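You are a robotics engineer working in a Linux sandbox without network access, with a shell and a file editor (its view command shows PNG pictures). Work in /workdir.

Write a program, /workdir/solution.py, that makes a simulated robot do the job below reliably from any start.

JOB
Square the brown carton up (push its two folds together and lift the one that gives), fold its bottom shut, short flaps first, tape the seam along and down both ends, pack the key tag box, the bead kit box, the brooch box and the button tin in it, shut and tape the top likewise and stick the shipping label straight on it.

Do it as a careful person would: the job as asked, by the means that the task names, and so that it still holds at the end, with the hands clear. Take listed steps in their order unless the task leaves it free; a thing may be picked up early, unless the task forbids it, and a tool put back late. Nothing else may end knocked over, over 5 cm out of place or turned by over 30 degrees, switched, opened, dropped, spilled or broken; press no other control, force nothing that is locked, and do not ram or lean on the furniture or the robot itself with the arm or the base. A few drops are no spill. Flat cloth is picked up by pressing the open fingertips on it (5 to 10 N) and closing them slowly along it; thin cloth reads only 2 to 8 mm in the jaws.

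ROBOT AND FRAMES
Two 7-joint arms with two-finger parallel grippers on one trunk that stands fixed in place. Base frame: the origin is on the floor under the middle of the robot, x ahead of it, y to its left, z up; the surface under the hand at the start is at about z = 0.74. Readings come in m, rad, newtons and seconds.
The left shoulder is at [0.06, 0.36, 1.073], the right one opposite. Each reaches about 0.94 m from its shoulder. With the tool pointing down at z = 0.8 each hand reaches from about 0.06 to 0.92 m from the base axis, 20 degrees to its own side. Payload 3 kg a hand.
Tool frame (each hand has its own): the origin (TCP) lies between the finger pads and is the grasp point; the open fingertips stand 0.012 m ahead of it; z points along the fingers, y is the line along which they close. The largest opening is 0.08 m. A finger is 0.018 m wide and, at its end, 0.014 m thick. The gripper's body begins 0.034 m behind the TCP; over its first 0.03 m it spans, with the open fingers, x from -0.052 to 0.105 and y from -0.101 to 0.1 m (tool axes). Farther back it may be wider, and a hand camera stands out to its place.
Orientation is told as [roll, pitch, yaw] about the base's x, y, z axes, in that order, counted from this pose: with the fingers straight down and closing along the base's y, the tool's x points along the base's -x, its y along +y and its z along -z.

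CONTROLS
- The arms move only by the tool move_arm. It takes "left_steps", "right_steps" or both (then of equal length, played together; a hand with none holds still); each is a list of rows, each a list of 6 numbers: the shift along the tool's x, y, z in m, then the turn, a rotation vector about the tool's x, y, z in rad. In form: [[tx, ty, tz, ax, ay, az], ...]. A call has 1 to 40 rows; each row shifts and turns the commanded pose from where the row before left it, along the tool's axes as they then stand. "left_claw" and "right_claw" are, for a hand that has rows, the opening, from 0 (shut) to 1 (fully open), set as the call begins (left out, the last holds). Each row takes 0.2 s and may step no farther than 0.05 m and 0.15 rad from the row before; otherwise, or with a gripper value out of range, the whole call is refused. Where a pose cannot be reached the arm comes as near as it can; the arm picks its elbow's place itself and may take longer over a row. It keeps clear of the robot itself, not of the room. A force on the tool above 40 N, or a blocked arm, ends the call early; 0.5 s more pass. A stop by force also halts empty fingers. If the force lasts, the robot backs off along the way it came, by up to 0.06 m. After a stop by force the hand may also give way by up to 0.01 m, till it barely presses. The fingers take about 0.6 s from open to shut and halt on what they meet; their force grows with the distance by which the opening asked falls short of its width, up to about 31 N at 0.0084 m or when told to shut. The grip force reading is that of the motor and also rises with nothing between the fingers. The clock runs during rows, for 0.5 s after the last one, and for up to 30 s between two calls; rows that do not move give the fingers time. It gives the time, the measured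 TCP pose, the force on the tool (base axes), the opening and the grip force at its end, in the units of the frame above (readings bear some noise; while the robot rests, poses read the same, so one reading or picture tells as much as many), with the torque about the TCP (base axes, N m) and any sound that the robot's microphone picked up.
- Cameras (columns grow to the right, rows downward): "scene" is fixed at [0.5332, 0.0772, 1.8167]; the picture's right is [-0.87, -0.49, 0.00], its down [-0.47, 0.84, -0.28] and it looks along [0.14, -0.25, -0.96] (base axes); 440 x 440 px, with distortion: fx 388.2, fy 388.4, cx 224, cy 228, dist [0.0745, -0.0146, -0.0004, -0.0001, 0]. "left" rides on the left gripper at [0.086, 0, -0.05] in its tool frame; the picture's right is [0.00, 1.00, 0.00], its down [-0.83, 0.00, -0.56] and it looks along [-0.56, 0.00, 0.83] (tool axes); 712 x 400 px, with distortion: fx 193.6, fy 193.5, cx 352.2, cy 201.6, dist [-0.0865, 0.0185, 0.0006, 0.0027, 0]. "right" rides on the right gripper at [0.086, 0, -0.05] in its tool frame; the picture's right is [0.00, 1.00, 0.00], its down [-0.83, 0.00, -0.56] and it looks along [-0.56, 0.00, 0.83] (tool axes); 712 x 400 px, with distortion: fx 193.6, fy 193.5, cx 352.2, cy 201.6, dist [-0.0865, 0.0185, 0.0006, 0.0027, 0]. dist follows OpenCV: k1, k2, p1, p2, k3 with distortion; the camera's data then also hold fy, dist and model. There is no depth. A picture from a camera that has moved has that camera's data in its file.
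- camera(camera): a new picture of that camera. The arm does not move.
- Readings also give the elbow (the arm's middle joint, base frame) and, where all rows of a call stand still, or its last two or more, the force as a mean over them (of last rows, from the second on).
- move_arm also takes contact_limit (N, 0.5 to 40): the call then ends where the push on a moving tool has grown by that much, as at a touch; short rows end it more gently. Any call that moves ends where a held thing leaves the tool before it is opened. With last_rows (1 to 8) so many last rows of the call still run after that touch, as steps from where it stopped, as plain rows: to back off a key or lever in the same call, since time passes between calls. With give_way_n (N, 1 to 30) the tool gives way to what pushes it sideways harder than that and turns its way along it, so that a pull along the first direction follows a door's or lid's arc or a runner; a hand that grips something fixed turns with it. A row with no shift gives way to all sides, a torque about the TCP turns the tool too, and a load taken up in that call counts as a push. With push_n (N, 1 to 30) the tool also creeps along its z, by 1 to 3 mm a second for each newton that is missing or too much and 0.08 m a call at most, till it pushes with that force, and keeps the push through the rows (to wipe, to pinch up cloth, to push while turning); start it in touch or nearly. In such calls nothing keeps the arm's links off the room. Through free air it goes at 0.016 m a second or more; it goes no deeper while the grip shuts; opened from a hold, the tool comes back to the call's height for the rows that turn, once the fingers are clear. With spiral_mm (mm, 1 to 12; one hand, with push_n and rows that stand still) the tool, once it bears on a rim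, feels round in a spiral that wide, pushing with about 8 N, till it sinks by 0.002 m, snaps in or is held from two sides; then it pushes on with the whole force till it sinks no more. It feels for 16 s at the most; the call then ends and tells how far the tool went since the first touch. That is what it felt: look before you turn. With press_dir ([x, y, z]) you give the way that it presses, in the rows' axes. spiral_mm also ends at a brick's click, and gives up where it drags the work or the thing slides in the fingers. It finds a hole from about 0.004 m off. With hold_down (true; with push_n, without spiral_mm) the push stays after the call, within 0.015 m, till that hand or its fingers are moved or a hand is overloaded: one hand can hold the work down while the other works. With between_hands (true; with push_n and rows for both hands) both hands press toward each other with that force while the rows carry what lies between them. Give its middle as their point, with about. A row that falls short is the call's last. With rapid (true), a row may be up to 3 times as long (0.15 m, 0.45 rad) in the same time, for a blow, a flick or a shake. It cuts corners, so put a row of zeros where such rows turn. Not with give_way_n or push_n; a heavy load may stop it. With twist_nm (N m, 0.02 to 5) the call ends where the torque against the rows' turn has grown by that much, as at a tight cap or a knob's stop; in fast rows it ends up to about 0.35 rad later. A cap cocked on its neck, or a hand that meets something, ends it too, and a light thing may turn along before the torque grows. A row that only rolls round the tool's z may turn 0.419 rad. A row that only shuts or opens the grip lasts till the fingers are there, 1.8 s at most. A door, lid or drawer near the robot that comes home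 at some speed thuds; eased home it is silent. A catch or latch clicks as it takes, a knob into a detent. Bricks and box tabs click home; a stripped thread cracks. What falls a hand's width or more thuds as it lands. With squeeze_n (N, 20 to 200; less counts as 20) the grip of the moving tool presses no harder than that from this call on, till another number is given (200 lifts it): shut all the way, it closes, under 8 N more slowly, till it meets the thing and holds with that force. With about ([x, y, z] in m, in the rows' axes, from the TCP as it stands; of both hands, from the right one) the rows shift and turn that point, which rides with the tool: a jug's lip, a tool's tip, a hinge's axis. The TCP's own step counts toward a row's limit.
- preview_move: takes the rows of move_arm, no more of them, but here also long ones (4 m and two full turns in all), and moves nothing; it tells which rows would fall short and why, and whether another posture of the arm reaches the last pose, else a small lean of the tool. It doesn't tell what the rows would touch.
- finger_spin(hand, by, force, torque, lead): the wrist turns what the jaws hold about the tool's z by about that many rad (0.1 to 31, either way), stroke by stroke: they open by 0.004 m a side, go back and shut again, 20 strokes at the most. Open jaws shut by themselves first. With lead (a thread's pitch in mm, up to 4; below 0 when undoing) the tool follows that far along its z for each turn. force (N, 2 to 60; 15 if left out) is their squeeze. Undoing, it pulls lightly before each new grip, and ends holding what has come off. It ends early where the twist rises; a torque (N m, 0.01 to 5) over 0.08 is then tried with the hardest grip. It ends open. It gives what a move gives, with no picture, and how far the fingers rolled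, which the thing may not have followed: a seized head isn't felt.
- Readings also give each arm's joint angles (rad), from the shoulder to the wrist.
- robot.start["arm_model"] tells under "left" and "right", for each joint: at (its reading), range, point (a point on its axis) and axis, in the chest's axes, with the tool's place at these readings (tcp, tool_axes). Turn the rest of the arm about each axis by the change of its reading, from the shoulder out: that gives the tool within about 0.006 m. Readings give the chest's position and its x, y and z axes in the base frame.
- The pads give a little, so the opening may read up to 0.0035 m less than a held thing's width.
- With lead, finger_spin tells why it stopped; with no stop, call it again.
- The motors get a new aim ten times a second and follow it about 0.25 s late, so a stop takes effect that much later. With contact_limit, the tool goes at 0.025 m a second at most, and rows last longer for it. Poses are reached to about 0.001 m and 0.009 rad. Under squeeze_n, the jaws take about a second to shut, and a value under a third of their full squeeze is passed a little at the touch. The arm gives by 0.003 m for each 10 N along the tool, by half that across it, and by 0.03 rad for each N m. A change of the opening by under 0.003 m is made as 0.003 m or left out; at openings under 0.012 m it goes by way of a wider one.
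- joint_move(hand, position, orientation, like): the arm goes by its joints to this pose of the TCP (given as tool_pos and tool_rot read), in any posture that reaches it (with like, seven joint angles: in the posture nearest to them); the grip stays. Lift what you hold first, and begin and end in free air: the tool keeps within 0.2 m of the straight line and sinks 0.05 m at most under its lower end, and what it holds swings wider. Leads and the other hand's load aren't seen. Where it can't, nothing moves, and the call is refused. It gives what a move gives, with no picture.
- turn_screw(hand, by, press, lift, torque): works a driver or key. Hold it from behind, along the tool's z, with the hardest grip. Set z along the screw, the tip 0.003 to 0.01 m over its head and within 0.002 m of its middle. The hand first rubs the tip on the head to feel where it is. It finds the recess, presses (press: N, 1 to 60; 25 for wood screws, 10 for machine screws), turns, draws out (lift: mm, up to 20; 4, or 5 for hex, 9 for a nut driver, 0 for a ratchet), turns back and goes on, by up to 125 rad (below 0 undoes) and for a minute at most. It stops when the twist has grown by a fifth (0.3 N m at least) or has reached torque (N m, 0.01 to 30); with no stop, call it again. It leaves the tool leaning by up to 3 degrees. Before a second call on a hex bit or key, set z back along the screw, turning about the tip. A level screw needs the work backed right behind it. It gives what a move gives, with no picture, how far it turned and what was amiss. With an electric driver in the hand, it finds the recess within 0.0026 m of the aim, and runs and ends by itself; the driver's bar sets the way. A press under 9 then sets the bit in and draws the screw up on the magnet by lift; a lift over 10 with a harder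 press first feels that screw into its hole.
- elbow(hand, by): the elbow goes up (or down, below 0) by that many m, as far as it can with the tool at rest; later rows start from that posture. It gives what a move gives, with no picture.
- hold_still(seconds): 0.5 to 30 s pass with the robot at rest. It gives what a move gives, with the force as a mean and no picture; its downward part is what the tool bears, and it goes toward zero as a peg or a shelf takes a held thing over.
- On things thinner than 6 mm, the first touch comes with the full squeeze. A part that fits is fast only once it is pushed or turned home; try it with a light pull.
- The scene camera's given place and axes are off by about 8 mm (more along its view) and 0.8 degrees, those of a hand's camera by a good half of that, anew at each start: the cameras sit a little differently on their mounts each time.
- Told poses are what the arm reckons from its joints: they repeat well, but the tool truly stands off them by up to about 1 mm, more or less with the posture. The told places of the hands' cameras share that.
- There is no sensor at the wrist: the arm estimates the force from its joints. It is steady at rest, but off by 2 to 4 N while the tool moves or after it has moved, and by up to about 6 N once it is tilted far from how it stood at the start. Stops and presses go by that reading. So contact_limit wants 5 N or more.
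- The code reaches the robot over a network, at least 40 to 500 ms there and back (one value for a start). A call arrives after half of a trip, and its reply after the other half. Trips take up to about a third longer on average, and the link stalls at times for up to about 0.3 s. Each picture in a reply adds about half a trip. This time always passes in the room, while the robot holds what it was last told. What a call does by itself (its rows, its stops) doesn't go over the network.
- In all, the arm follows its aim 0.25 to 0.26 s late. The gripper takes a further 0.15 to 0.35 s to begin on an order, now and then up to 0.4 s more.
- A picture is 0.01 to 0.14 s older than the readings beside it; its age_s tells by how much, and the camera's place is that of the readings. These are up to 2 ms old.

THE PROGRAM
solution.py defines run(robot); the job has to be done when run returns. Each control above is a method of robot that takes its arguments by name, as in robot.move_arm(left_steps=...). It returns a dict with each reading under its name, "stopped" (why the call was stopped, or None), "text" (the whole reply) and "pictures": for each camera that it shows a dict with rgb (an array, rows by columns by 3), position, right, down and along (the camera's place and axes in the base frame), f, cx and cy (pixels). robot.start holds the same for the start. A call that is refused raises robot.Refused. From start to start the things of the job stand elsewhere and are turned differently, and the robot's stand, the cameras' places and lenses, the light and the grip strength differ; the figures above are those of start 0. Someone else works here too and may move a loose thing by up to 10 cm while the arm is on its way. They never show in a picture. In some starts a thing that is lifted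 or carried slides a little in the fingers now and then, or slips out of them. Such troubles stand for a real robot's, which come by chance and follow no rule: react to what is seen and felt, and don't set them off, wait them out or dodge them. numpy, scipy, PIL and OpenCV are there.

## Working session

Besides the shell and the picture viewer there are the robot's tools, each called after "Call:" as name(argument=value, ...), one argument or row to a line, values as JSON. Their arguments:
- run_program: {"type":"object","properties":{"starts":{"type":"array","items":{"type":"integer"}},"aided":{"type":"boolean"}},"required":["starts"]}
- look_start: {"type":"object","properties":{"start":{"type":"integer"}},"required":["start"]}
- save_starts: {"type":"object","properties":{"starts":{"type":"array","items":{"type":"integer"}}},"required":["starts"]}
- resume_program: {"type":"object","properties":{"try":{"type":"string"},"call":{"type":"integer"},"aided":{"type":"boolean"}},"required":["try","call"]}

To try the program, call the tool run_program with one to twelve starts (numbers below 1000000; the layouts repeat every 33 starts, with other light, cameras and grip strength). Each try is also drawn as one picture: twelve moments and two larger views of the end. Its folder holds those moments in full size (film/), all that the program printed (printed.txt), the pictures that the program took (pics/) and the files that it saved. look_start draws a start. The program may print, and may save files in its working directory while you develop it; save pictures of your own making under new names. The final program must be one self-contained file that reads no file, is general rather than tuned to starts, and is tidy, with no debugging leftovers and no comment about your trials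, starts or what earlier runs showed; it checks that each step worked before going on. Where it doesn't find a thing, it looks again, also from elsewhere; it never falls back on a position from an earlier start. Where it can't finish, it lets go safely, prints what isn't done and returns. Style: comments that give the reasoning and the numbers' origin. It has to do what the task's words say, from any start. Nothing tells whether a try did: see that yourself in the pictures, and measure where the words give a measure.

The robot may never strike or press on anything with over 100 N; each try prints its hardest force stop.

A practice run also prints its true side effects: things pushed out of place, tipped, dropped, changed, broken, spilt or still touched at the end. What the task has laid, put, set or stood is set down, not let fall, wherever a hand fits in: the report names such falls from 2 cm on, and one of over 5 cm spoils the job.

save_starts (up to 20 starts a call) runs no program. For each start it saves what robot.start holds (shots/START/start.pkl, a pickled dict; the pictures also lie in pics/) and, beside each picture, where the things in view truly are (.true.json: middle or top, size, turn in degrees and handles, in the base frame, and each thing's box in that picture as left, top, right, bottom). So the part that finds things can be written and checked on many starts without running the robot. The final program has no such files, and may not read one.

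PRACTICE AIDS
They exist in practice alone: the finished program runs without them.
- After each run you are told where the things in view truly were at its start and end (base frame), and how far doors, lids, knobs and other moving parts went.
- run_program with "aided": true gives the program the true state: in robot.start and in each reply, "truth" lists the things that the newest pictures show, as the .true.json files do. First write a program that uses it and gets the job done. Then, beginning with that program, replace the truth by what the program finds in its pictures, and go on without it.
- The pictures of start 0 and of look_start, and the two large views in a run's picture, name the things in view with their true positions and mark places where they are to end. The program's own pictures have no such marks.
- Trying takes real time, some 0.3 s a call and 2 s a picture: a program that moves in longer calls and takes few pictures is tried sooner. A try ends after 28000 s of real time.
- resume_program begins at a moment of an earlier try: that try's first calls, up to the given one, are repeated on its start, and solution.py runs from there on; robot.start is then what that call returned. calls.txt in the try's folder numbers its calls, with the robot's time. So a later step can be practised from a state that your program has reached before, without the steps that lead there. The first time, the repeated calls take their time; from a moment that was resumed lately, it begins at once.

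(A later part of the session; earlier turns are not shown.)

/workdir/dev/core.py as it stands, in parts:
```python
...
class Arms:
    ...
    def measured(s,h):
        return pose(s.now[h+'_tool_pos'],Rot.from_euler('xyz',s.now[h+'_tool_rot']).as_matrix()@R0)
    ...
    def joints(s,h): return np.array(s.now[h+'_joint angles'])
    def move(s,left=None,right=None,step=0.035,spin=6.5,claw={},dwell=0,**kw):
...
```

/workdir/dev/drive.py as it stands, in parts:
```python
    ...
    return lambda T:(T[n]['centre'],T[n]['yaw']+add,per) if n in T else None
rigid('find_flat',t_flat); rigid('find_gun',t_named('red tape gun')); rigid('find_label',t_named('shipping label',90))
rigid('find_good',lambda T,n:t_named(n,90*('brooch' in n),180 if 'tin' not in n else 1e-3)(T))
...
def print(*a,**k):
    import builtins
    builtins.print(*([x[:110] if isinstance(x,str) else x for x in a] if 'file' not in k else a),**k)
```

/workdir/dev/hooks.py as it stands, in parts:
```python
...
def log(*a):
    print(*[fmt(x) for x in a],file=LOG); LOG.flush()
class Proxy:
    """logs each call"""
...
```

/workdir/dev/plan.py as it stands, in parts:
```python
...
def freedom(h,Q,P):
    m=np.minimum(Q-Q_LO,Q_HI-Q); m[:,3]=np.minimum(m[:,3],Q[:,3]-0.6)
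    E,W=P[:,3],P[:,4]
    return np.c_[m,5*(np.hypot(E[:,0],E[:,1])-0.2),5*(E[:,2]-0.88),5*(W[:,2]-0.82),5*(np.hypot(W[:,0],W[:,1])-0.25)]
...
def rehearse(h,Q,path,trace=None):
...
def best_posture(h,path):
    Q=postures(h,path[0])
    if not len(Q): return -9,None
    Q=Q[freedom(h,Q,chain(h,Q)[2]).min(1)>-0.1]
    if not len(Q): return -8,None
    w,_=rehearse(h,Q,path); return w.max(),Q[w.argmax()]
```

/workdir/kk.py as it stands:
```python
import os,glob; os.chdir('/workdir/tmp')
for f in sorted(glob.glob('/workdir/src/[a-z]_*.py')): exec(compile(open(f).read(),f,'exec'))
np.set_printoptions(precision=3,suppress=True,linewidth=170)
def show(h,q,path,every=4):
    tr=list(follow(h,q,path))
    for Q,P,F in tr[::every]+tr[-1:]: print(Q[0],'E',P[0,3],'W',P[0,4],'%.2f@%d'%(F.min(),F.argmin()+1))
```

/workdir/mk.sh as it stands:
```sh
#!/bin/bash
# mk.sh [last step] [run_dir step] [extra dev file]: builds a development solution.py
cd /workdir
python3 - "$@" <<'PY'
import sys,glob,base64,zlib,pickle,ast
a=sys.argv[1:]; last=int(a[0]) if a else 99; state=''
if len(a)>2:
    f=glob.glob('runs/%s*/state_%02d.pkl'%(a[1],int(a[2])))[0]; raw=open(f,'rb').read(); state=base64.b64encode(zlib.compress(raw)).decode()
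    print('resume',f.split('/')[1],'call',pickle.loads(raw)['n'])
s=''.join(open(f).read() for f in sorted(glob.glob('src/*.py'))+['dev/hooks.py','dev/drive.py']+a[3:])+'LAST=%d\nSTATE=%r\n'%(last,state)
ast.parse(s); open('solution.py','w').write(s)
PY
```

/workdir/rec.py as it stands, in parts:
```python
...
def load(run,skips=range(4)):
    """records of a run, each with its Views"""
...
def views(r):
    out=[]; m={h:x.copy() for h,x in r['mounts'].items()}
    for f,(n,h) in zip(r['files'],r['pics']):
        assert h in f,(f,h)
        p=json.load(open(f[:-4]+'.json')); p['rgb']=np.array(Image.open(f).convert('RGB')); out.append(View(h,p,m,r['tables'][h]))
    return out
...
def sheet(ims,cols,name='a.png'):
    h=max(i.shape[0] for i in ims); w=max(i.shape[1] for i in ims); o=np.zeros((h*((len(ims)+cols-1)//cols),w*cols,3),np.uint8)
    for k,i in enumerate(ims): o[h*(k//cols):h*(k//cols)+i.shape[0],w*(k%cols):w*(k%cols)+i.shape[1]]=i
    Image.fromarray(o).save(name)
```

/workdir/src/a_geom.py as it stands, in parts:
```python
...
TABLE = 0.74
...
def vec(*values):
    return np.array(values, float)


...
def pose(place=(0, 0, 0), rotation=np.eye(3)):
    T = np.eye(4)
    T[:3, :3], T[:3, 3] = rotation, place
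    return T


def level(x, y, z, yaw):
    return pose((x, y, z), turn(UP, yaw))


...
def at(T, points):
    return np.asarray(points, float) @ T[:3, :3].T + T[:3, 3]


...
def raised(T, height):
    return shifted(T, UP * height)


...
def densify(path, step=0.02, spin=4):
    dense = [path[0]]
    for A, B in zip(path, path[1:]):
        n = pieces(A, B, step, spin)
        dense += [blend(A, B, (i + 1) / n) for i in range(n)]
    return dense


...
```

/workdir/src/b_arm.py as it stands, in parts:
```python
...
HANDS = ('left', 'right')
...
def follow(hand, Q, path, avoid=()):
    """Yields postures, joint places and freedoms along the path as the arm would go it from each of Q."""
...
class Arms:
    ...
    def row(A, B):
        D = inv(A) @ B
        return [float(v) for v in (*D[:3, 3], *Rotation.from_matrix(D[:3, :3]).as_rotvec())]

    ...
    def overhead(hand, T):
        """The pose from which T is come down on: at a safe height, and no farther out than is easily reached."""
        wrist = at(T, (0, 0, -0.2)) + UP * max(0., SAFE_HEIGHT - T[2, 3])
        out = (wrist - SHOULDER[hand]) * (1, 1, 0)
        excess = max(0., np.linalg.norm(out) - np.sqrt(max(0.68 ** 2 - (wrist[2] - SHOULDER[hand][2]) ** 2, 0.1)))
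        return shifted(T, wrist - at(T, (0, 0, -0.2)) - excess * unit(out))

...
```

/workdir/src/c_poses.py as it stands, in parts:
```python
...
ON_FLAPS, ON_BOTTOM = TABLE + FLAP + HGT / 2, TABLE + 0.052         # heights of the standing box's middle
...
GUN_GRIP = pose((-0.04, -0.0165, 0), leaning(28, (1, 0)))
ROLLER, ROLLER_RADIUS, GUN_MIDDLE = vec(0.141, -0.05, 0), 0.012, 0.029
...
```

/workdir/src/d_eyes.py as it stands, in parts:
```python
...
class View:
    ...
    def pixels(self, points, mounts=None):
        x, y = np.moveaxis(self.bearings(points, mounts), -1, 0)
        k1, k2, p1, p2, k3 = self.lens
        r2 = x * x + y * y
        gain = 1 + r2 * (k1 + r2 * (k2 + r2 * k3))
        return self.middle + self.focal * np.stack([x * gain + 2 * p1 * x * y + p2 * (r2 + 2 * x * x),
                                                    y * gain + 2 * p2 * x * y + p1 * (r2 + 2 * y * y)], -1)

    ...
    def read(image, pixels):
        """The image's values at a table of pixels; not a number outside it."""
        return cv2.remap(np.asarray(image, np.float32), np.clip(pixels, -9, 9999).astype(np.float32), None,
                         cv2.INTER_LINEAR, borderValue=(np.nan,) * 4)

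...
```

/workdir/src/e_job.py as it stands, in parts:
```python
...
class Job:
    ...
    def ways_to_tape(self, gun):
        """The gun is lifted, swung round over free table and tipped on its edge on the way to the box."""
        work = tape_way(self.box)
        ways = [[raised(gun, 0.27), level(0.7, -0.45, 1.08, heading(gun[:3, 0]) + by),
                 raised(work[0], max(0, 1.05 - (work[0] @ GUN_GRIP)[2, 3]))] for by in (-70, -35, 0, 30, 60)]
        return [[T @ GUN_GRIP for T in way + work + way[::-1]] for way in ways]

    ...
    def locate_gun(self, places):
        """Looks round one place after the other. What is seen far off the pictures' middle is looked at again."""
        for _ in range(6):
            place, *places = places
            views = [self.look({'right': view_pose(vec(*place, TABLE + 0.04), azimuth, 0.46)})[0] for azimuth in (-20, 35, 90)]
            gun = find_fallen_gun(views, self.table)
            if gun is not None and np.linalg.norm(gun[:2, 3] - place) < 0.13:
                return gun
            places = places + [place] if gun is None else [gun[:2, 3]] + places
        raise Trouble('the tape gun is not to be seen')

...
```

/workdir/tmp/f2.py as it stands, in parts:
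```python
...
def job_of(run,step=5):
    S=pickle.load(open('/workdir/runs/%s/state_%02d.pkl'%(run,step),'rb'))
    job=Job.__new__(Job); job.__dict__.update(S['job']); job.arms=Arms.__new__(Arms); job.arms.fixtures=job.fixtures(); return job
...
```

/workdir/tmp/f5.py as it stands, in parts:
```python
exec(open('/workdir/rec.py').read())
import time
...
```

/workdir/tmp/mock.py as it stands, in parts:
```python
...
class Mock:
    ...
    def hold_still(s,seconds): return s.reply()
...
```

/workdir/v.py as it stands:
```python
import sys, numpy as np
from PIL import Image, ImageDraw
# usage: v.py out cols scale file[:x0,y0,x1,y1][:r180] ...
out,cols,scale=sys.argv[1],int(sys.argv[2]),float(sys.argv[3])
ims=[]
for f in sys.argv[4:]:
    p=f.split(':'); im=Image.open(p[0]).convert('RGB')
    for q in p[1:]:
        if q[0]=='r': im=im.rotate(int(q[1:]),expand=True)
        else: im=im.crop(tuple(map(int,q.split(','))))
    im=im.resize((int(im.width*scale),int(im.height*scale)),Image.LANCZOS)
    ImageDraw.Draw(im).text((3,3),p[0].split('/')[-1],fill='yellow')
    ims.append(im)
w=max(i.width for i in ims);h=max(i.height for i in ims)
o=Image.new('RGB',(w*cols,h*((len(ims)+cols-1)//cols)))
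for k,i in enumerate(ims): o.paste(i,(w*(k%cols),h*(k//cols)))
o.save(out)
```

```bash
cd /workdir; ls runs/118_start28/pics | grep png | tr '\n' ' '; python3 - <<'E'
import glob
f=sorted(glob.glob('/workdir/runs/118_start28/pics/*_right.png'),key=lambda f:int(f.split('/')[-1].split('_')[0]))
print([x.split('/')[-1] for x in f])
E
```

```text
000_left.png 000_right.png 000_scene.png 006_left.png 007_right.png 015_left.png 016_right.png 022_left.png 023_right.png 031_left.png 047_left.png 051_left.png 066_left.png 081_left.png 097_left.png 098_right.png 107_left.png 108_right.png 113_left.png 114_right.png 136_left.png 137_right.png 150_left.png 151_right.png 169_right.png 170_left.png 186_right.png 187_left.png 196_right.png 197_left.png 206_right.png 207_left.png 220_left.png 221_right.png 232_right.png 239_right.png 256_right.png 258_scene.png 266_left.png 267_right.png 273_right.png 276_right.png 280_right.png 284_right.png 288_right.png 291_right.png 297_scene.png 303_left.png 304_right.png 309_right.png 312_right.png 317_right.png 321_right.png 324_right.png 328_right.png 333_right.png 337_right.png 341_right.png 358_right.png 361_right.png 365_right.png 369_scene.png 376_left.png 377_right.png 382_right.png 385_right.png 390_right.png 394_right.png 398_right.png 402_right.png 407_scene.png ['000_right.png', '007_right.png', '016_right.png', '023_right.png', '098_right.png', '108_right.png', '114_right.png', '137_right.png', '151_right.png', '169_right.png', '186_right.png', '196_right.png', '206_right.png', '221_right.png', '232_right.png', '239_right.png', '256_right.png', '267_right.png', '273_right.png', '276_right.png', '280_right.png', '284_right.png', '288_right.png', '291_right.png', '304_right.png', '309_right.png', '312_right.png', '317_right.png', '321_right.png',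 '324_right.png', '328_right.png', '333_right.png', '337_right.png', '341_right.png', '358_right.png', '361_right.png', '365_right.png', '377_right.png', '382_right.png', '385_right.png', '390_right.png', '394_right.png', '398_right.png', '402_right.png']
```

```bash
cd /workdir; P=runs/118_start28/pics; python3 v.py tmp/a.png 2 2.2 $P/284_right.png:200,40,520,280 $P/288_right.png:200,40,520,280 $P/291_right.png:200,40,520,280 $P/297_scene.png:100,150,420,390
```

```text
(no output)
```

View /workdir/tmp/a.png

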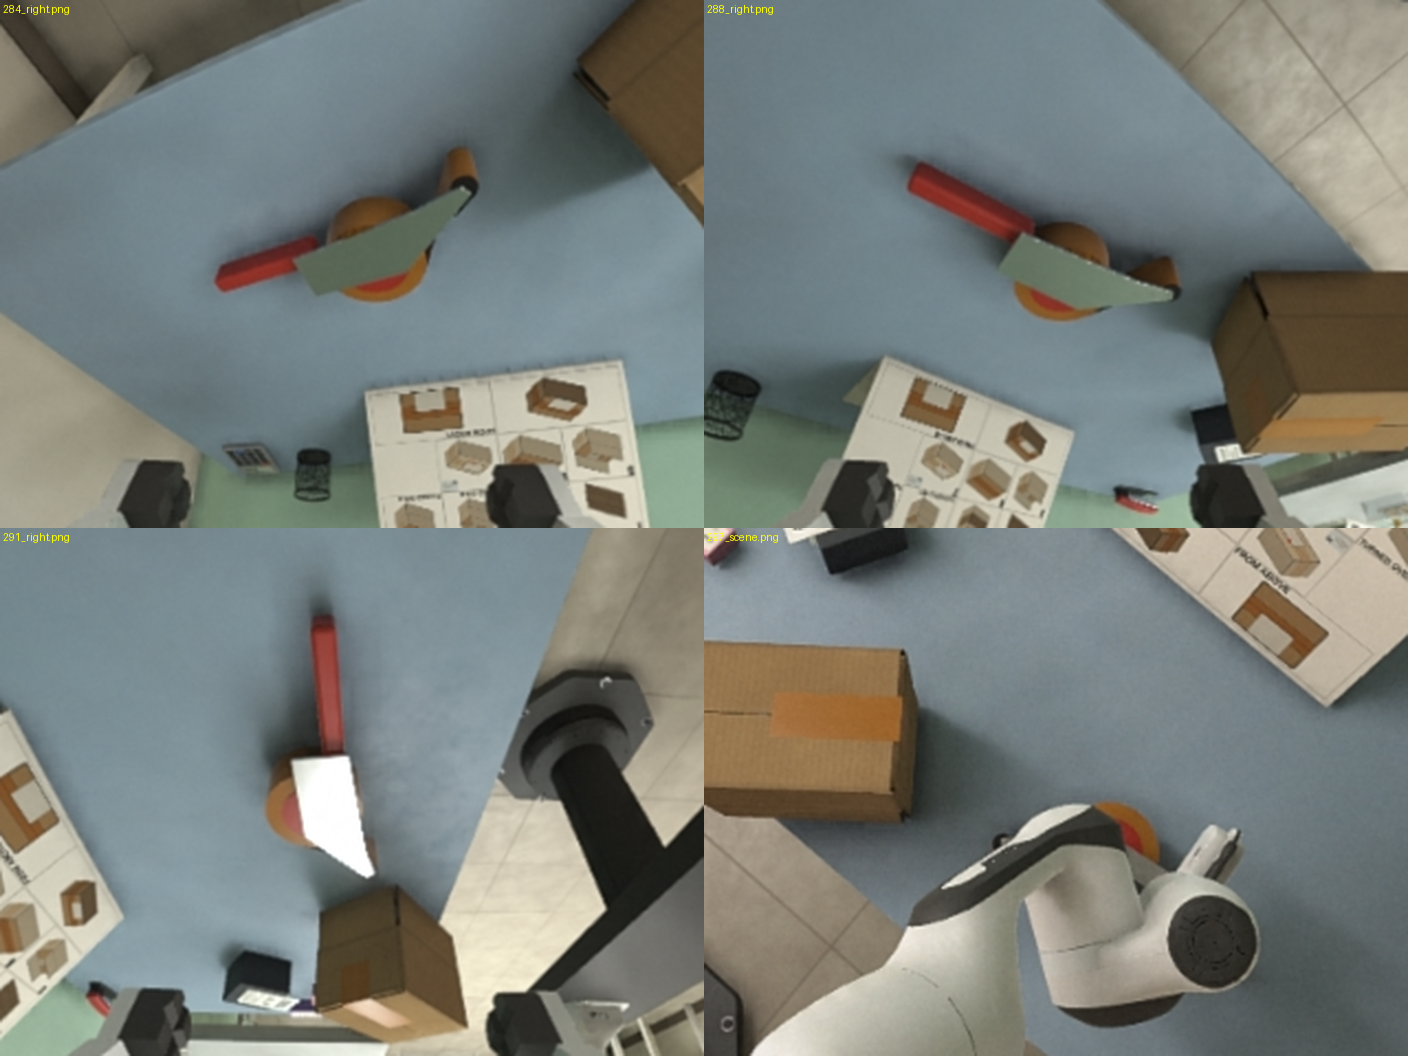

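```bash
cd /workdir; cat > tmp/p1.py <<'E'
exec(open('/workdir/rec.py').read())
R=load('118_start28')
r=[r for r in R if r['name']=='find_fallen_gun'][1]
print(r['files'],r['res'])
V=views(r); G=r['res']
t=r['truth']['red tape gun']; print(t)
G=pose(t['centre'],Rotation.from_euler('ZYX',(94,0,176),degrees=True).as_matrix())
xs=np.arange(-0.17,0.18,0.0005); ys=np.arange(-0.09,0.09,0.0005)
ims=[]
for v,f in zip(V,r['files']):
    P=at(G,np.dstack([*np.meshgrid(xs,ys),np.full((len(ys),len(xs)),-0.028)]))
    im=v.read(np.array(Image.open(f).convert('RGB')),v.pixels(P)); im=np.nan_to_num(im).astype(np.uint8).copy()
    for x in np.arange(-0.16,0.18,0.02):
        c=int((x+0.17)/0.0005); cv2.line(im,(c,0),(c,400),(255,255,0) if abs(x)<1e-6 else (255,255,255),1); cv2.putText(im,'%d'%round(x*1000),(c+2,10),0,0.35,(255,255,0))
    for y in np.arange(-0.08,0.09,0.02):
        c=int((y+0.09)/0.0005); cv2.line(im,(0,c),(800,c),(255,255,0) if abs(y)<1e-6 else (255,255,255),1); cv2.putText(im,'%d'%round(y*1000),(2,c-2),0,0.35,(255,255,0))
    ims.append(im)
sheet(ims,2)
E
python3 tmp/p1.py
cat > dev/probe.py <<'E'
def run(robot):
    global P
    P=Proxy(robot,793); arms=Arms(P)
    arms.now=P.hold_still(seconds=0.5); arms.aim={h:arms.measured(h) for h in HANDS}
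    def show(): log('q',arms.joints('left'),'elbow',np.array(arms.now['left_elbow']),'free',np.round(freedom('left',arms.joints('left')[None])[0],2))
    show()
    T=arms.aim['left']; row=Arms.row(T,raised(T,0.2))
    log(robot.preview_move(left_steps=[row])['text'][-700:])
    try: arms.move({'left':raised(T,0.2)})
    except Trouble as e: log(repr(e)); log(arms.now['text'])
    show()
    for by in (0.1,-0.2):
        arms.now=P.elbow(hand='left',by=by); log(arms.now['text'][-300:]); show()
        arms.aim['left']=arms.measured('left')
        log(robot.preview_move(left_steps=[Arms.row(arms.aim['left'],raised(T,0.2))])['text'][-700:])
E
./mk.sh 99 118_start11 9 dev/probe.py
```

```text
['/workdir/runs/118_start28/pics/284_right.png', '/workdir/runs/118_start28/pics/288_right.png', '/workdir/runs/118_start28/pics/291_right.png'] [[-0.053  0.991  0.124  0.736]
 [ 0.999  0.05   0.02  -0.485]
 [ 0.014  0.125 -0.992  0.766]
 [ 0.     0.     0.     1.   ]]
{'name': 'red tape gun', 'centre': [0.734, -0.484, 0.767], 'size': [0.307, 0.125, 0.058], 'yaw': 94.0, 'tilt': 176, 'foot_top_z': [0.727, 0.808], 'handles': [[0.724, -0.578, 0.761]]}
resume 118_start11 call 618
```

View /workdir/tmp/a.png

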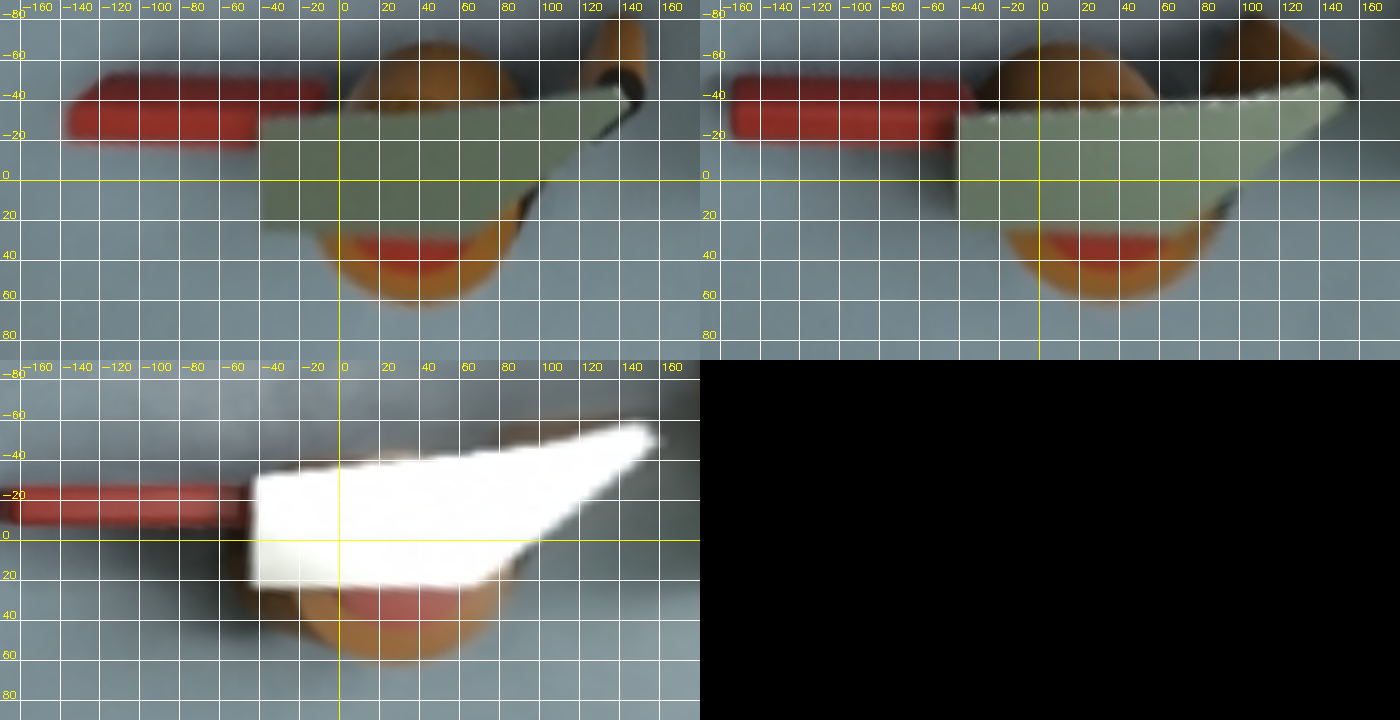

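Call:
resume_program(
  try="118_start11",
  call=793,
  aided=true,
)

```text
start 11: the program ran to its end; ended at 1820 s after 7 calls; force stops 0; side effects: none; picture: runs/119_start11/film.png
truly, at the start (base frame, m): brown carton middle [0.632, -0.051, 0.742], turned -92.0 degrees; key tag box middle [0.444, 0.015, 0.754], turned 122.0 degrees; brown carton inside top [0.588, -0.05, 0.818], turned -92.0 degrees; bead kit box middle [0.55, 0.157, 0.757], turned -25.0 degrees; brooch box middle [0.577, 0.27, 0.756], turned -11.0 degrees; button tin middle [0.428, 0.228, 0.754], turned -70.0 degrees; shipping label middle [0.7, 0.172, 0.815], turned -106.0 degrees; brown carton back bottom flap middle [0.539, -0.198, 0.751], turned to 0.0 degrees (shut 90.0, open 0.0); brown carton back wall middle [0.627, -0.201, 0.751], turned to 178.0 degrees (shut 90.0, open 0.0); brown carton front bottom flap middle [0.544, -0.048, 0.742], turned to 0.0 degrees (shut 90.0, open 0.0); brown carton left bottom flap middle [0.549, -0.013, 0.748], turned to 0.0 degrees (shut 90.0, open 0.0); brown carton left wall middle [0.634, -0.016, 0.748], turned to 2.0 degrees (shut 90.0, open 0.0); brown carton back top flap middle [0.716, -0.204, 0.751], turned to 0.0 degrees (shut 90.0, open 0.0); brown carton front top flap middle [0.721, -0.054, 0.742], turned to 0.0 degrees (shut 90.0, open 0.0); brown carton left top flap middle [0.719, -0.019, 0.748], turned to 0.0 degrees (shut 90.0, open 0.0); label feeder middle [0.725, 0.165, 0.777], turned -106.0 degrees
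truly, at the end (base frame, m): brown carton middle [0.565, -0.062, 0.792], turned -54.0 degrees; key tag box middle [0.482, -0.13, 0.791], turned 36.0 degrees; brown carton inside top [0.503, -0.108, 0.748], turned -54.0 degrees; bead kit box middle [0.483, -0.133, 0.76], turned -144.0 degrees; brooch box middle [0.545, -0.083, 0.76], turned 126.0 degrees; button tin middle [0.541, -0.085, 0.79], turned 141.0 degrees; shipping label middle [0.7, 0.172, 0.815], turned -106.0 degrees; brown carton left top flap middle [0.46, -0.049, 0.839], turned to 90.0 degrees (shut 90.0, open 0.0); brown carton left wall middle [0.437, -0.018, 0.792], turned to 89.5 degrees (shut 90.0, open 0.0); brown carton back top flap middle [0.472, -0.131, 0.843], turned to 90.3 degrees (shut 90.0, open 0.0); brown carton front top flap middle [0.534, -0.085, 0.843], turned to 90.3 degrees (shut 90.0, open 0.0); brown carton left bottom flap middle [0.46, -0.049, 0.745], turned to 89.7 degrees (shut 90.0, open 0.0); brown carton back wall middle [0.442, -0.154, 0.792], turned to 90.5 degrees (shut 90.0, open 0.0); brown carton right top flap middle [0.547, -0.168, 0.839], turned to 90.0 degrees (shut 90.0, open 0.0); brown carton back bottom flap middle [0.472, -0.131, 0.742], turned to 90.0 degrees (shut 90.0, open 0.0); brown carton front bottom flap middle [0.534, -0.085, 0.742], turned to 90.0 degrees (shut 90.0, open 0.0)
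truly, parts that move: brown carton back bottom flap turns from 90 (shut) to 0 (open) degrees: 0 at the start, -1 to 90.3 on the way, 90 at the end; brown carton back wall turns from 90 (shut) to 0 (open) degrees: 178 at the start, 45 to 178 on the way, 90.5 at the end; brown carton front bottom flap turns from 90 (shut) to 0 (open) degrees: 0 at the start, 0 to 90.3 on the way, 90 at the end; brown carton left bottom flap turns from 90 (shut) to 0 (open) degrees: 0 at the start, 0 to 146.7 on the way, 89.7 at the end; brown carton left wall turns from 90 (shut) to 0 (open) degrees: 2 at the start, 2 to 135 on the way, 89.5 at the end; brown carton back top flap turns from 90 (shut) to 0 (open) degrees: 0 at the start, -0.8 to 90.4 on the way, 90.3 at the end; brown carton front top flap turns from 90 (shut) to 0 (open) degrees: 0 at the start, -126.7 to 90.4 on the way, 90.3 at the end; brown carton left top flap turns from 90 (shut) to 0 (open) degrees: 0 at the start, -0.7 to 144 on the way, 90 at the end
```

```bash
cd /workdir; cat runs/119_start11/log.txt | cut -c1-400
```

```text
#794 t1816 hold_still 
q [-1.843 -0.379 2.377 2.241 -1.988 -0.422 1.813] elbow [0.1612 0.2099 1.345] free [1.02 1.35 0.49 0.8 0.87 0.15 0.26 0.32 2.32 1.03 1.33]
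left hand would fall short: row 1 (row 1: joint 6, 7 at its end (1 is at the shoulder); short by 0.132 m and 0.017 rad; another posture of the arm reaches the last pose)
#795 t1817  L [0.414 0.004 0.961] F[-1.9 0.5 -2.2] w0.0617 
Hindered('the left hand fell short')
time_s: 1817.0
left_tool_pos: [0.4142, 0.0038, 0.961]
left_tool_rot: [0.004, -0.447, -0.925]
left_contact_force: [-1.9, 0.5, -2.2]
left_torque: [-0.01, -0.15, 0.07]
left_width: 0.0617
left_gripper_force: 0.0
left_joint angles: [-1.492, -0.354, 2.016, 2.161, -2.21, -0.564, 2.091]
left_elbow: [0.1229, 0.212, 1.3571]
left hand out of reach, approached as far as the arm can: row 2 (row 2: joint 6, 7 at its end (1 is at the shoulder); short by 0.012 m and 0.017 rad)
right_tool_pos: [0.4968, -0.2926, 1.1074]
right_tool_rot: [0.002, -0.344, 1.553]
right_contact_force: [-1.0, 1.5, 0.2]
right_torque: [-0.01, 0.12, 0.07]
right_width: 0.0595
right_gripper_force: 0.1
right_joint angles: [1.346, -0.925, -1.089, 2.363, -0.513, 1.196, -0.97]
right_elbow: [0.08, -0.6, 1.2938]
left joints allow a turn about the tool's z of: [6.283, 0.0]
chest position: [0.0002, 0.0001, 1.073]
chest axes: [[1.0, 0.0, -0.0001], [0.0, 1.0, 0.0], [0.0001, 0.0, 1.0]]
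q [-1.492 -0.354 2.016 2.161 -2.21 -0.564 2.091] elbow [0.1229 0.212 1.3571] free [1.37 1.37 0.85 0.88 0.65 0.01 -0.01 0.22 2.39 1.01 1.73]
#796 t1818 elbow L [0.414 0.004 0.961] F[-2.1 0.4 -1.9] w0.0617 
 1.4, 0.1]
right_torque: [-0.03, 0.14, 0.04]
right_width: 0.0595
right_gripper_force: 0.2
right_joint angles: [1.344, -0.925, -1.089, 2.363, -0.513, 1.196, -0.97]
right_elbow: [0.08, -0.6, 1.2938]
chest position: [0.0001, 0.0001, 1.073]
chest axes: [[1.0, 0.0, 0.0], [0.0, 1.0, 0.0], [0.0, 0.0, 1.0]]
q [-1.491 -0.354 2.014 2.161 -2.211 -0.564 2.093] elbow [0.1229 0.212 1.3571] free [1.37 1.37 0.85 0.88 0.65 0.01 -0.02 0.22 2.39 1.01 1.74]
left hand would fall short: row 1 (row 1: joint 6, 7 at its end (1 is at the shoulder); short by 0.127 m and 0.017 rad; another posture of the arm reaches the last pose)
#797 t1820 elbow L [0.414 0.004 0.961] F[-2.1 0.4 -1.9] w0.0617 
 1.4, 0.0]
right_torque: [-0.02, 0.14, 0.04]
right_width: 0.0595
right_gripper_force: 0.0
right_joint angles: [1.344, -0.925, -1.089, 2.363, -0.513, 1.196, -0.97]
right_elbow: [0.08, -0.6, 1.2938]
chest position: [0.0001, 0.0001, 1.073]
chest axes: [[1.0, 0.0, 0.0], [0.0, 1.0, 0.0], [0.0, 0.0, 1.0]]
q [-1.491 -0.354 2.014 2.161 -2.211 -0.564 2.093] elbow [0.1229 0.212 1.3571] free [1.37 1.37 0.85 0.88 0.65 0.01 -0.02 0.22 2.39 1.01 1.74]
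left hand would fall short: row 1 (row 1: joint 6, 7 at its end (1 is at the shoulder); short by 0.127 m and 0.035 rad; another posture of the arm reaches the last pose)
```

```bash
cd /workdir; cat tmp/mock.py; cat tmp/world.py; cat ed.py
```

```text
exec(open('/workdir/kk.py').read())
import pickle,time,sys,json,copy
class Refused(Exception): pass
def capsules(hand,q):
    R,p,pl,d=chain(hand,np.array(q)[None]); R,p,pl,d=R[0],p[0],pl[0],d[0]; T=pose(p,R); s=MIRROR[hand][0]
    w=pl[4]; cr=lambda back,aside:w+s*(aside*d[5]-back*d[4])
    fl=at(T,(0,0,-0.207))
    return {'upper':(pl[0],pl[2],0.065),'elbow':(pl[3]-0.06*d[3],pl[3]+0.06*d[3],0.06),'fore':(pl[3],cr(0.24,0),0.06),'crank':(cr(0.2,0.04),cr(0.05,0.08),0.035),
      'j6':(cr(0,-0.02),cr(0,0.08),0.05),'l6':(w,fl,0.05),'l7':(at(T,(0,0,-0.24)),at(T,(0,0,-0.13)),0.05),'body':(at(T,(0,-0.07,-0.067)),at(T,(0,0.07,-0.067)),0.04),
      'cam':(at(T,(-0.03,0,-0.07)),at(T,(0.09,0,-0.075)),0.025),'fing':(at(T,(0,-0.04,0)),at(T,(0,0.04,0)),0.015)}
S_=np.linspace(0,1,9)[:,None]
def gap(ql,qr):
    A,B=capsules('left',ql),capsules('right',qr)
    PA=np.array([a+(b-a)*S_ for a,b,r in A.values()]); PB=np.array([a+(b-a)*S_ for a,b,r in B.values()])
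    D=np.linalg.norm(PA[:,None,:,None]-PB[None,:,None,:],axis=-1).min((2,3))-np.array([c[2] for c in A.values()])[:,None]-np.array([c[2] for c in B.values()])
    i,j=np.unravel_index(D.argmin(),D.shape); return D.min(),list(A)[i],list(B)[j]
class Mock:
    Refused=Refused
    def __init__(s,now,aim=None,verbose=True):
        s.q={h:np.array(now[h+'_joint angles']) for h in HANDS}; s.w={h:now[h+'_width'] for h in HANDS}; s.verbose=verbose; s.n=0; s.notes=[]; s.tag=''
        s.T={h:s.fk(h) for h in HANDS}; s.start=s.reply(); s.force={h:0 for h in HANDS}
        if aim:
            for h in HANDS: s.q[h]=list(follow(h,s.q[h],[s.T[h],aim[h],aim[h]]))[-1][0][0]; s.T[h]=aim[h]
            s.start=s.reply()
    def fk(s,h):
        R,p,_,_=chain(h,s.q[h][None]); return pose(p[0],R[0])
    def reply(s):
        r=dict(stopped=None,text='',time_s=0)
        for h in HANDS:
            T=s.T[h]; r.update({h+'_tool_pos':T[:3,3],h+'_tool_rot':Rotation.from_matrix(T[:3,:3]@DOWN).as_euler('xyz'),h+'_contact_force':[0,0,0],h+'_width':s.w[h],h+'_gripper_force':0,h+'_joint angles':s.q[h]})
        return r
    def move_arm(s,**k):
        s.n+=1; hs=[h for h in HANDS if h+'_steps' in k]; worst=(9,); free={h:(9,0) for h in hs}
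        for i in range(len(k[hs[0]+'_steps'])):
            for h in hs:
                row=np.array(k[h+'_steps'][i]); T=s.T[h]@pose(row[:3],Rotation.from_rotvec(row[3:]).as_matrix())
                for Q,_,f in follow(h,s.q[h],[s.T[h],T]):
                    f=f[0,:7]; free[h]=min(free[h],(f.min(),f.argmin()))
                s.q[h]=np.clip(Q[0],JOINT_LOW,JOINT_HIGH); s.T[h]=T
            worst=min(worst,gap(s.q['left'],s.q['right']))
        for h in hs:
            for _ in range(3): Q,_,f=list(follow(h,s.q[h],[s.T[h]]*2))[-1]; s.q[h]=np.clip(Q[0],JOINT_LOW,JOINT_HIGH)
            if distance(s.fk(h),s.T[h])>0.004: free[h]=(-distance(s.fk(h),s.T[h]),9)
            if h+'_claw' in k: s.w[h]=0.08*k[h+'_claw']
        s.note('move',hs,worst,free); return s.reply()
    def note(s,what,hs,worst,free):
        s.notes.append((s.n,s.tag,what,worst,free))
        if s.verbose: print('#%d'%s.n,what,*['%s %s q%s f%.2f(%d)'%(h[0].upper(),np.round(s.T[h][:3,3],3),np.round(s.q[h],2),*free[h]) for h in hs],'gap %.3f %s/%s'%worst)
    def joint_move(s,hand,position,orientation,like):
        s.n+=1; s.tag=where() if 'where' in globals() else ''; q0=s.q[hand]; s.q[hand]=np.array(like); s.T[hand]=pose(position,Rotation.from_euler('xyz',orientation).as_matrix()@DOWN)
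        s.note('joint',[hand],gap(s.q['left'],s.q['right']),{hand:(9,0)}); return s.reply()
    def hold_still(s,seconds): return s.reply()
def resumed(run,step,verbose=True):
    S=pickle.load(open('/workdir/runs/%s/state_%02d.pkl'%(run,step),'rb'))
    job=Job.__new__(Job); job.__dict__.update(S['job']); job.robot=Mock(S['now'],S['aim'],verbose); job.robot.n=S['n']; job.arms=Arms(job.robot); job.arms.fixtures=job.fixtures()
    job.picture=lambda hand:None; job.see_box=lambda views:job.box; job.feel=lambda *a:0.004; job.views={}
    return job
"""whole job on the kinematic mock: world.py first last seed layouts..."""
import os; os.environ['OMP_NUM_THREADS']=os.environ['OPENBLAS_NUM_THREADS']='1'
exec(open('/workdir/tmp/mock.py').read())
import glob,re,traceback
HAVE={}
for f in sorted(glob.glob('/workdir/runs/*/state_01.pkl')): HAVE[int(re.search(r'start(\d+)',f).group(1))%33]=f.split('/')[3]
JOB=None
def where():
    st=[f for f in traceback.extract_stack() if f.filename.endswith('e_job.py') and f.name in Job.__dict__ and f.name not in('attempt',)]
    return '<'.join(f.name for f in st[::-1][:2])
class World(Mock):
    def reply(s):
        r=Mock.reply(s); r['text']='heard: rip'
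        for h in HANDS: r[h+'_gripper_force']=20*(s.held.get(h,0)>0)
        return r
    held={}
    def move_arm(s,**k):
        s.tag=where(); T0=dict(s.T); r=Mock.move_arm(s,**k); job=JOB
        for h in HANDS:
            if k.get(h+'_claw')==0 and k.get('squeeze_n') and 'label' not in s.tag: s.w[h]=s.held[h]=0.022 if h=='right' else 2*GOODS[s.picking][1][1]
            elif k.get(h+'_claw',0)>0: s.held[h]=0
            if h+'_steps' not in k: continue
            T=T0[h]; things={'feeder':job.fixtures0[0],**{'leaflet':b for b in job.leaflet},**{n:(p,GOODS[n][1]) for n,p in job.goods.items() if not(h=='left' and n==s.picking)}}
            if 'lay_label' in s.tag and h=='left': del things['feeder']
            if 'gun' not in s.tag and 'tape' not in s.tag: things['gun']=job.fixtures0[1]; things['handle']=job.fixtures0[2]
            if job.box is not None and re.match('pick|put_aside|take_gun|grip_gun|put_gun|look|retire|approach',s.tag) and T[2,3]>job.box[2,3]+TOP+FLAP or job.box is not None and re.match('pick|put_aside|take_gun|grip_gun|put_gun',s.tag): things['box']=(job.box,(END,SIDE,TOP+FLAP*(min(job.flaps)<30)))
            P=[]
            for row in k[h+'_steps']:
                T=T@pose(row[:3],Rotation.from_rotvec(row[3:]).as_matrix()); P.append(at(T,hand_points(s.w[h] if not k.get(h+'_claw')==0 else 0)))
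                if s.held.get(h) and h=='right' and 'run_tape' not in s.tag: P.append(gun_points(T@inv(GUN_GRIP)))
            P=np.vstack(P)
            for n,b in things.items():
                c=clearance(P,[b])
                if c<0.003: s.hits.append((s.tag,h[0]+'/'+n,c))
        return s.reply()
def play(layout,first=1,last=10,seed=0,verbose=False):
    global JOB,find_good,find_gun,find_label,taped,in_box,on_feeder,find_stuck_label
    rng=np.random.default_rng(seed*100+layout)
    S=pickle.load(open('/workdir/runs/%s/state_01.pkl'%HAVE[layout],'rb'))
    job=JOB=Job.__new__(Job); job.__dict__.update(dict(leaflet=[],former=[],inside={},gun_state='at home')); job.__dict__.update(S['job'])
    def jog(T,d,a): return level(*(T[:2,3]+rng.normal(0,d,2)),T[2,3],heading(T[:3,0])+rng.normal(0,a)) if T[2,2]>0.9 else T
    if seed:
        job.goods={n:jog(p,0.002,2) for n,p in job.goods.items()}; job.label=jog(job.label,0.002,1); job.gun=jog(job.gun,0.002,1); job.flat=jog(job.flat,0.002,1)
    R=job.robot=World(S['now'],S['aim'],verbose); R.held={}; R.hits=[]; R.picking=None; job.arms=Arms(R); job.arms.fixtures=job.fixtures0=job.fixtures()
    job.picture=lambda hand:None; job.views={}; job.see_flat=lambda v:job.flat; st=dict(runs=0,put=set(),aside=[])
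    def see_box(v): job.box=jog(job.box,0.003*bool(seed),1.5*bool(seed)); return job.box
    job.see_box=see_box
    def feel(hand,direction,force,give,reach): job.arms.move({hand:shifted(job.arms.aim[hand],0.008*direction)}); return 0.008
    job.feel=feel
    find_good=lambda v,t,n:job.goods[n]; find_gun=lambda v,t:job.gun; find_label=lambda v,t:job.label; on_feeder=lambda *a:False; find_stuck_label=lambda v,g:g
    taped=lambda v,b,end:st['runs']>=2 or st['runs']==1 and end>0
    in_box=lambda v,b,n:1000*(n in st['put'])
    def wrapped(name,before=None,after=None):
        f=getattr(job,name)
        def g(*a,**k):
            if before: before(*a)
            r=f(*a,**k)
            if after: after(*a)
            return r
        setattr(job,name,g)
    wrapped('run_tape',after=lambda:st.update(runs=st['runs']+1)); wrapped('tape',before=lambda:st.update(runs=0))
    wrapped('pick',before=lambda n,*a:setattr(R,'picking',n)); wrapped('put_in',after=lambda n,*a:st['put'].add(n))
    wrapped('put_aside',after=lambda n,*a:(st['aside'].append('%s(%.2f,%.2f)'%(n[:3],*job.goods[n][:2,3])),setattr(R,'picking',None)))
    out=[]; t0=time.time(); site=job.site
    for k,(name,step) in enumerate(job.steps()):
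        if k<first or k>last: continue
        R.picking=None
        try: step()
        except Trouble as e: out.append('FAILED %s: %s'%(name,e)); break
        if k==first: site=job.site
    flags={}
    def flag(key,v): flags[key]=min(flags.get(key,9),v)
    for n,tag,what,worst,free in R.notes:
        if worst[0]<(0.02 if 'lay_label' not in tag else -0.011): flag('%s gap %s/%s'%(tag if what=='move' else 'joint',*worst[1:]),worst[0])
        for h,(f,i) in free.items():
            if f<0.08: flag('%s %s free(%d)'%(tag,h[0],i),f)
    for tag,n,c in R.hits: flag('%s %s'%(tag,n),c)
    return '== %d/%d site %s %s %s (%.0fs)'%(layout,seed,np.round(site,2),' '.join(st['aside']),' '.join(out),time.time()-t0)+''.join('\n     %s %.3f'%kv for kv in flags.items())
def safe(a):
    try: return play(*a)
    except Exception: return '== %s CRASH %s'%(a,traceback.format_exc()[-700:])
if __name__=='__main__':
    from multiprocessing import Pool
    first,last=map(int,sys.argv[1:3]); seeds=list(map(int,sys.argv[3].split(','))); L=list(map(int,sys.argv[4:])) or sorted(HAVE)
    for r in Pool(os.cpu_count()).imap(safe,[(l,first,last,s) for l in L for s in seeds]): print(r,flush=True)
def sub(p,a,b):
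    p='/workdir/src/'+[f for f in __import__('os').listdir('/workdir/src') if f.startswith(p)][0]
    s=open(p).read(); assert s.count(a)==1,(p,a[:80],s.count(a)); open(p,'w').write(s.replace(a,b))
def between(p,a,b,new):
    """replaces from the start of a up to the start of b"""
    p='/workdir/src/'+[f for f in __import__('os').listdir('/workdir/src') if f.startswith(p)][0]
    s=open(p).read(); assert s.count(a)==1,(p,a[:80],s.count(a)); i=s.index(a); j=s.index(b,i) if b else len(s); open(p,'w').write(s[:i]+new+s[j:])
```

```bash
cd /workdir; cat > tmp/p2.py <<'E'
exec(open('/workdir/tmp/f2.py').read())
job=job_of('118_start11',9); job.box=level(0.499,-0.109,ON_BOTTOM,-53.8)
gun=level(0.652,-0.379,TABLE+GUN_MIDDLE,5.7); tool=gun@GUN_GRIP
q=vec(-0.46,-0.22,0.39,2.39,0.26,0.47,-3.41)
for by,way in zip((-70,-35,0,30,60),job.ways_to_tape(gun)):
    path=[raised(tool,0.17),tool]+way+[tool]
    print(by,best_posture('right',[Arms.overhead('right',path[0])]+path,job.arms.fixtures),rehearse('right',q,[Arms.overhead('right',path[0])]+path))
way=max(job.ways_to_tape(gun),key=lambda way:rehearse('right',q,[Arms.overhead('right',tool),tool]+way+[tool])[0])
path=[Arms.overhead('right',tool),tool]+way+[tool]
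D=densify(path)
for k,(Q,P,F) in enumerate(follow('right',q,path)):
    if k%6==0: print(k,D[k][:3,3],Q[0],'E',P[0,3],'%.2f@%d'%(F.min(),F.argmin()+1))
E
python3 tmp/p2.py
```

```text
111_start13 0.42 [ 0.637 -0.556  0.769] [array([ 0.95, -0.28,  0.74])]Traceback (most recent call last):
  File "/workdir/tmp/p2.py", line 1, in <module>
    exec(open('/workdir/tmp/f2.py').read())
    ~~~~^^^^^^^^^^^^^^^^^^^^^^^^^^^^^^^^^^^
  File "<string>", line 21, in <module>
TypeError: Job.way_home() missing 1 required positional argument: 'spare'
```

```bash
cd /workdir; sed -i '/^if __name__/,$d' tmp/f2.py; python3 tmp/p2.py
```

```text
-70 (array([ 1.417, -1.007, -1.272,  2.278, -1.226,  0.99 , -2.552]), np.float64(-0.03030118652491509)) [-0.238]
-35 (array([ 1.417, -1.007, -1.272,  2.278, -1.226,  0.99 , -2.552]), np.float64(-0.03433262485298827)) [-0.261]
0 (array([ 1.417, -1.007, -1.272,  2.278, -1.226,  0.99 , -2.552]), np.float64(-0.874382243543963)) [-4.832]
30 (array([ 1.417, -1.007, -1.272,  2.278, -1.226,  0.99 , -2.552]), np.float64(-2.618968138266744)) [-4.816]
60 (array([-1.725,  1.007,  1.869,  2.278, -1.226,  0.99 , -2.552]), np.float64(-2.5993089799026383)) [-4.775]
0 [ 0.614 -0.399  1.1  ] [-0.428 -0.201  0.349  2.373  0.315  0.493 -3.553] E [ 0.083 -0.34   1.398] 0.10@7
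6 [ 0.614 -0.399  0.983] [-0.408  0.021  0.368  2.48   0.356  0.168 -3.619] E [ 0.148 -0.366  1.387] 0.03@7
12 [ 0.614 -0.399  0.866] [-0.429  0.35   0.409  2.47   0.384 -0.146 -3.711] E [ 0.237 -0.405  1.344] -0.06@7
18 [ 0.614 -0.399  0.788] [-0.431  0.598  0.401  2.403  0.343 -0.321 -3.742] E [ 0.292 -0.431  1.291] -0.09@7
24 [ 0.614 -0.399  0.904] [-0.413  0.235  0.394  2.484  0.401 -0.048 -3.697] E [ 0.208 -0.39   1.363] -0.05@7
30 [ 0.614 -0.399  1.02 ] [-0.389 -0.061  0.338  2.459  0.338  0.27  -3.592] E [ 0.124 -0.357  1.393] 0.06@7
36 [ 0.629 -0.405  1.05 ] [-0.53  -0.08   0.45   2.391 -0.129  0.343 -2.864] E [ 0.12  -0.354  1.394] 0.65@4
42 [ 0.647 -0.413  1.064] [-0.593 -0.025  0.531  2.245 -0.489  0.557 -2.182] E [ 0.136 -0.361  1.391] 0.78@13
48 [ 0.665 -0.42   1.078] [-0.557  0.081  0.557  2.045 -0.623  0.868 -1.721] E [ 0.164 -0.373  1.382] 0.87@12
54 [ 0.672 -0.416  1.076] [-0.564  0.181  0.564  1.879 -0.374  1.063 -1.615] E [ 0.19  -0.39   1.371] 0.90@12
60 [ 0.676 -0.409  1.071] [-0.606  0.267  0.567  1.761 -0.092  1.184 -1.52 ] E [ 0.209 -0.409  1.359] 0.91@12
66 [ 0.681 -0.402  1.067] [-0.67   0.329  0.574  1.714  0.189  1.237 -1.406] E [ 0.219 -0.429  1.35 ] 0.90@12
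72 [ 0.685 -0.395  1.062] [-0.746  0.359  0.59   1.748  0.487  1.221 -1.303] E [ 0.22  -0.445  1.345] 0.90@12
78 [ 0.69  -0.389  1.057] [-0.823  0.364  0.62   1.844  0.813  1.159 -1.235] E [ 0.214 -0.456  1.344] 0.89@12
84 [ 0.694 -0.382  1.052] [-0.89   0.355  0.666  1.969  1.177  1.083 -1.209] E [ 0.207 -0.461  1.347] 0.87@12
90 [ 0.696 -0.379  1.001] [-0.895  0.448  0.678  2.032  1.372  1.004 -1.299] E [ 0.222 -0.479  1.33 ] 0.91@13
96 [ 0.682 -0.359  0.887] [-0.837  0.672  0.64   2.036  1.407  0.908 -1.527] E [ 0.263 -0.512  1.279] 0.87@13
102 [ 0.668 -0.34   0.945] [-0.868  0.464  0.714  2.157  1.492  0.874 -1.571] E [ 0.229 -0.476  1.328] 0.77@13
108 [ 0.635 -0.295  1.009] [-0.858  0.109  0.828  2.336  1.719  0.76  -1.812] E [ 0.165 -0.388  1.381] 0.70@4
114 [ 0.586 -0.227  1.037] [-0.75  -0.218  0.927  2.492  2.033  0.651 -2.039] E [ 0.09  -0.298  1.392] 0.54@4
120 [ 0.535 -0.158  1.044] [-0.581 -0.396  0.961  2.582  2.196  0.619 -1.943] E [ 0.031 -0.26   1.383] 0.31@8
126 [ 0.572 -0.209  1.127] [-0.583 -0.429  0.728  2.492  1.802  0.783 -1.541] E [ 0.027 -0.272  1.386] 0.37@8
132 [ 0.634 -0.294  1.088] [-0.721 -0.061  0.631  2.314  1.618  0.952 -1.441] E [ 0.127 -0.355  1.393] 0.72@4
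138 [ 0.696 -0.379  1.05 ] [-0.785  0.318  0.544  2.029  1.415  1.093 -1.219] E [ 0.208 -0.447  1.351] 0.70@13
144 [ 0.692 -0.385  1.055] [-0.738  0.335  0.503  1.9    1.035  1.157 -1.237] E [ 0.214 -0.446  1.348] 0.88@12
150 [ 0.687 -0.392  1.059] [-0.674  0.342  0.474  1.786  0.693  1.218 -1.29 ] E [ 0.22  -0.44   1.346] 0.89@12
156 [ 0.683 -0.399  1.064] [-0.601  0.328  0.456  1.718  0.381  1.249 -1.379] E [ 0.223 -0.427  1.348] 0.90@12
162 [ 0.678 -0.406  1.069] [-0.53   0.285  0.448  1.726  0.088  1.222 -1.49 ] E [ 0.216 -0.41   1.355] 0.90@12
168 [ 0.674 -0.412  1.074] [-0.472  0.213  0.444  1.814 -0.198  1.126 -1.594] E [ 0.2   -0.392  1.366] 0.90@12
174 [ 0.669 -0.419  1.078] [-0.435  0.126  0.438  1.957 -0.504  0.975 -1.659] E [ 0.178 -0.376  1.377] 0.89@13
180 [ 0.656 -0.416  1.071] [-0.463  0.02   0.43   2.152 -0.57   0.705 -1.935] E [ 0.148 -0.366  1.387] 0.86@12
186 [ 0.638 -0.409  1.057] [-0.473 -0.055  0.394  2.325 -0.361  0.433 -2.478] E [ 0.126 -0.359  1.393] 0.71@4
192 [ 0.62  -0.402  1.044] [-0.362 -0.091  0.295  2.432  0.126  0.31  -3.278] E [ 0.115 -0.355  1.395] 0.37@7
198 [ 0.614 -0.399  0.962] [-0.293  0.072  0.264  2.484  0.402  0.112 -3.664] E [ 0.164 -0.369  1.383] -0.02@7
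204 [ 0.614 -0.399  0.846] [-0.443  0.42   0.45   2.441  0.531 -0.195 -3.859] E [ 0.253 -0.412  1.331] -0.21@7
```

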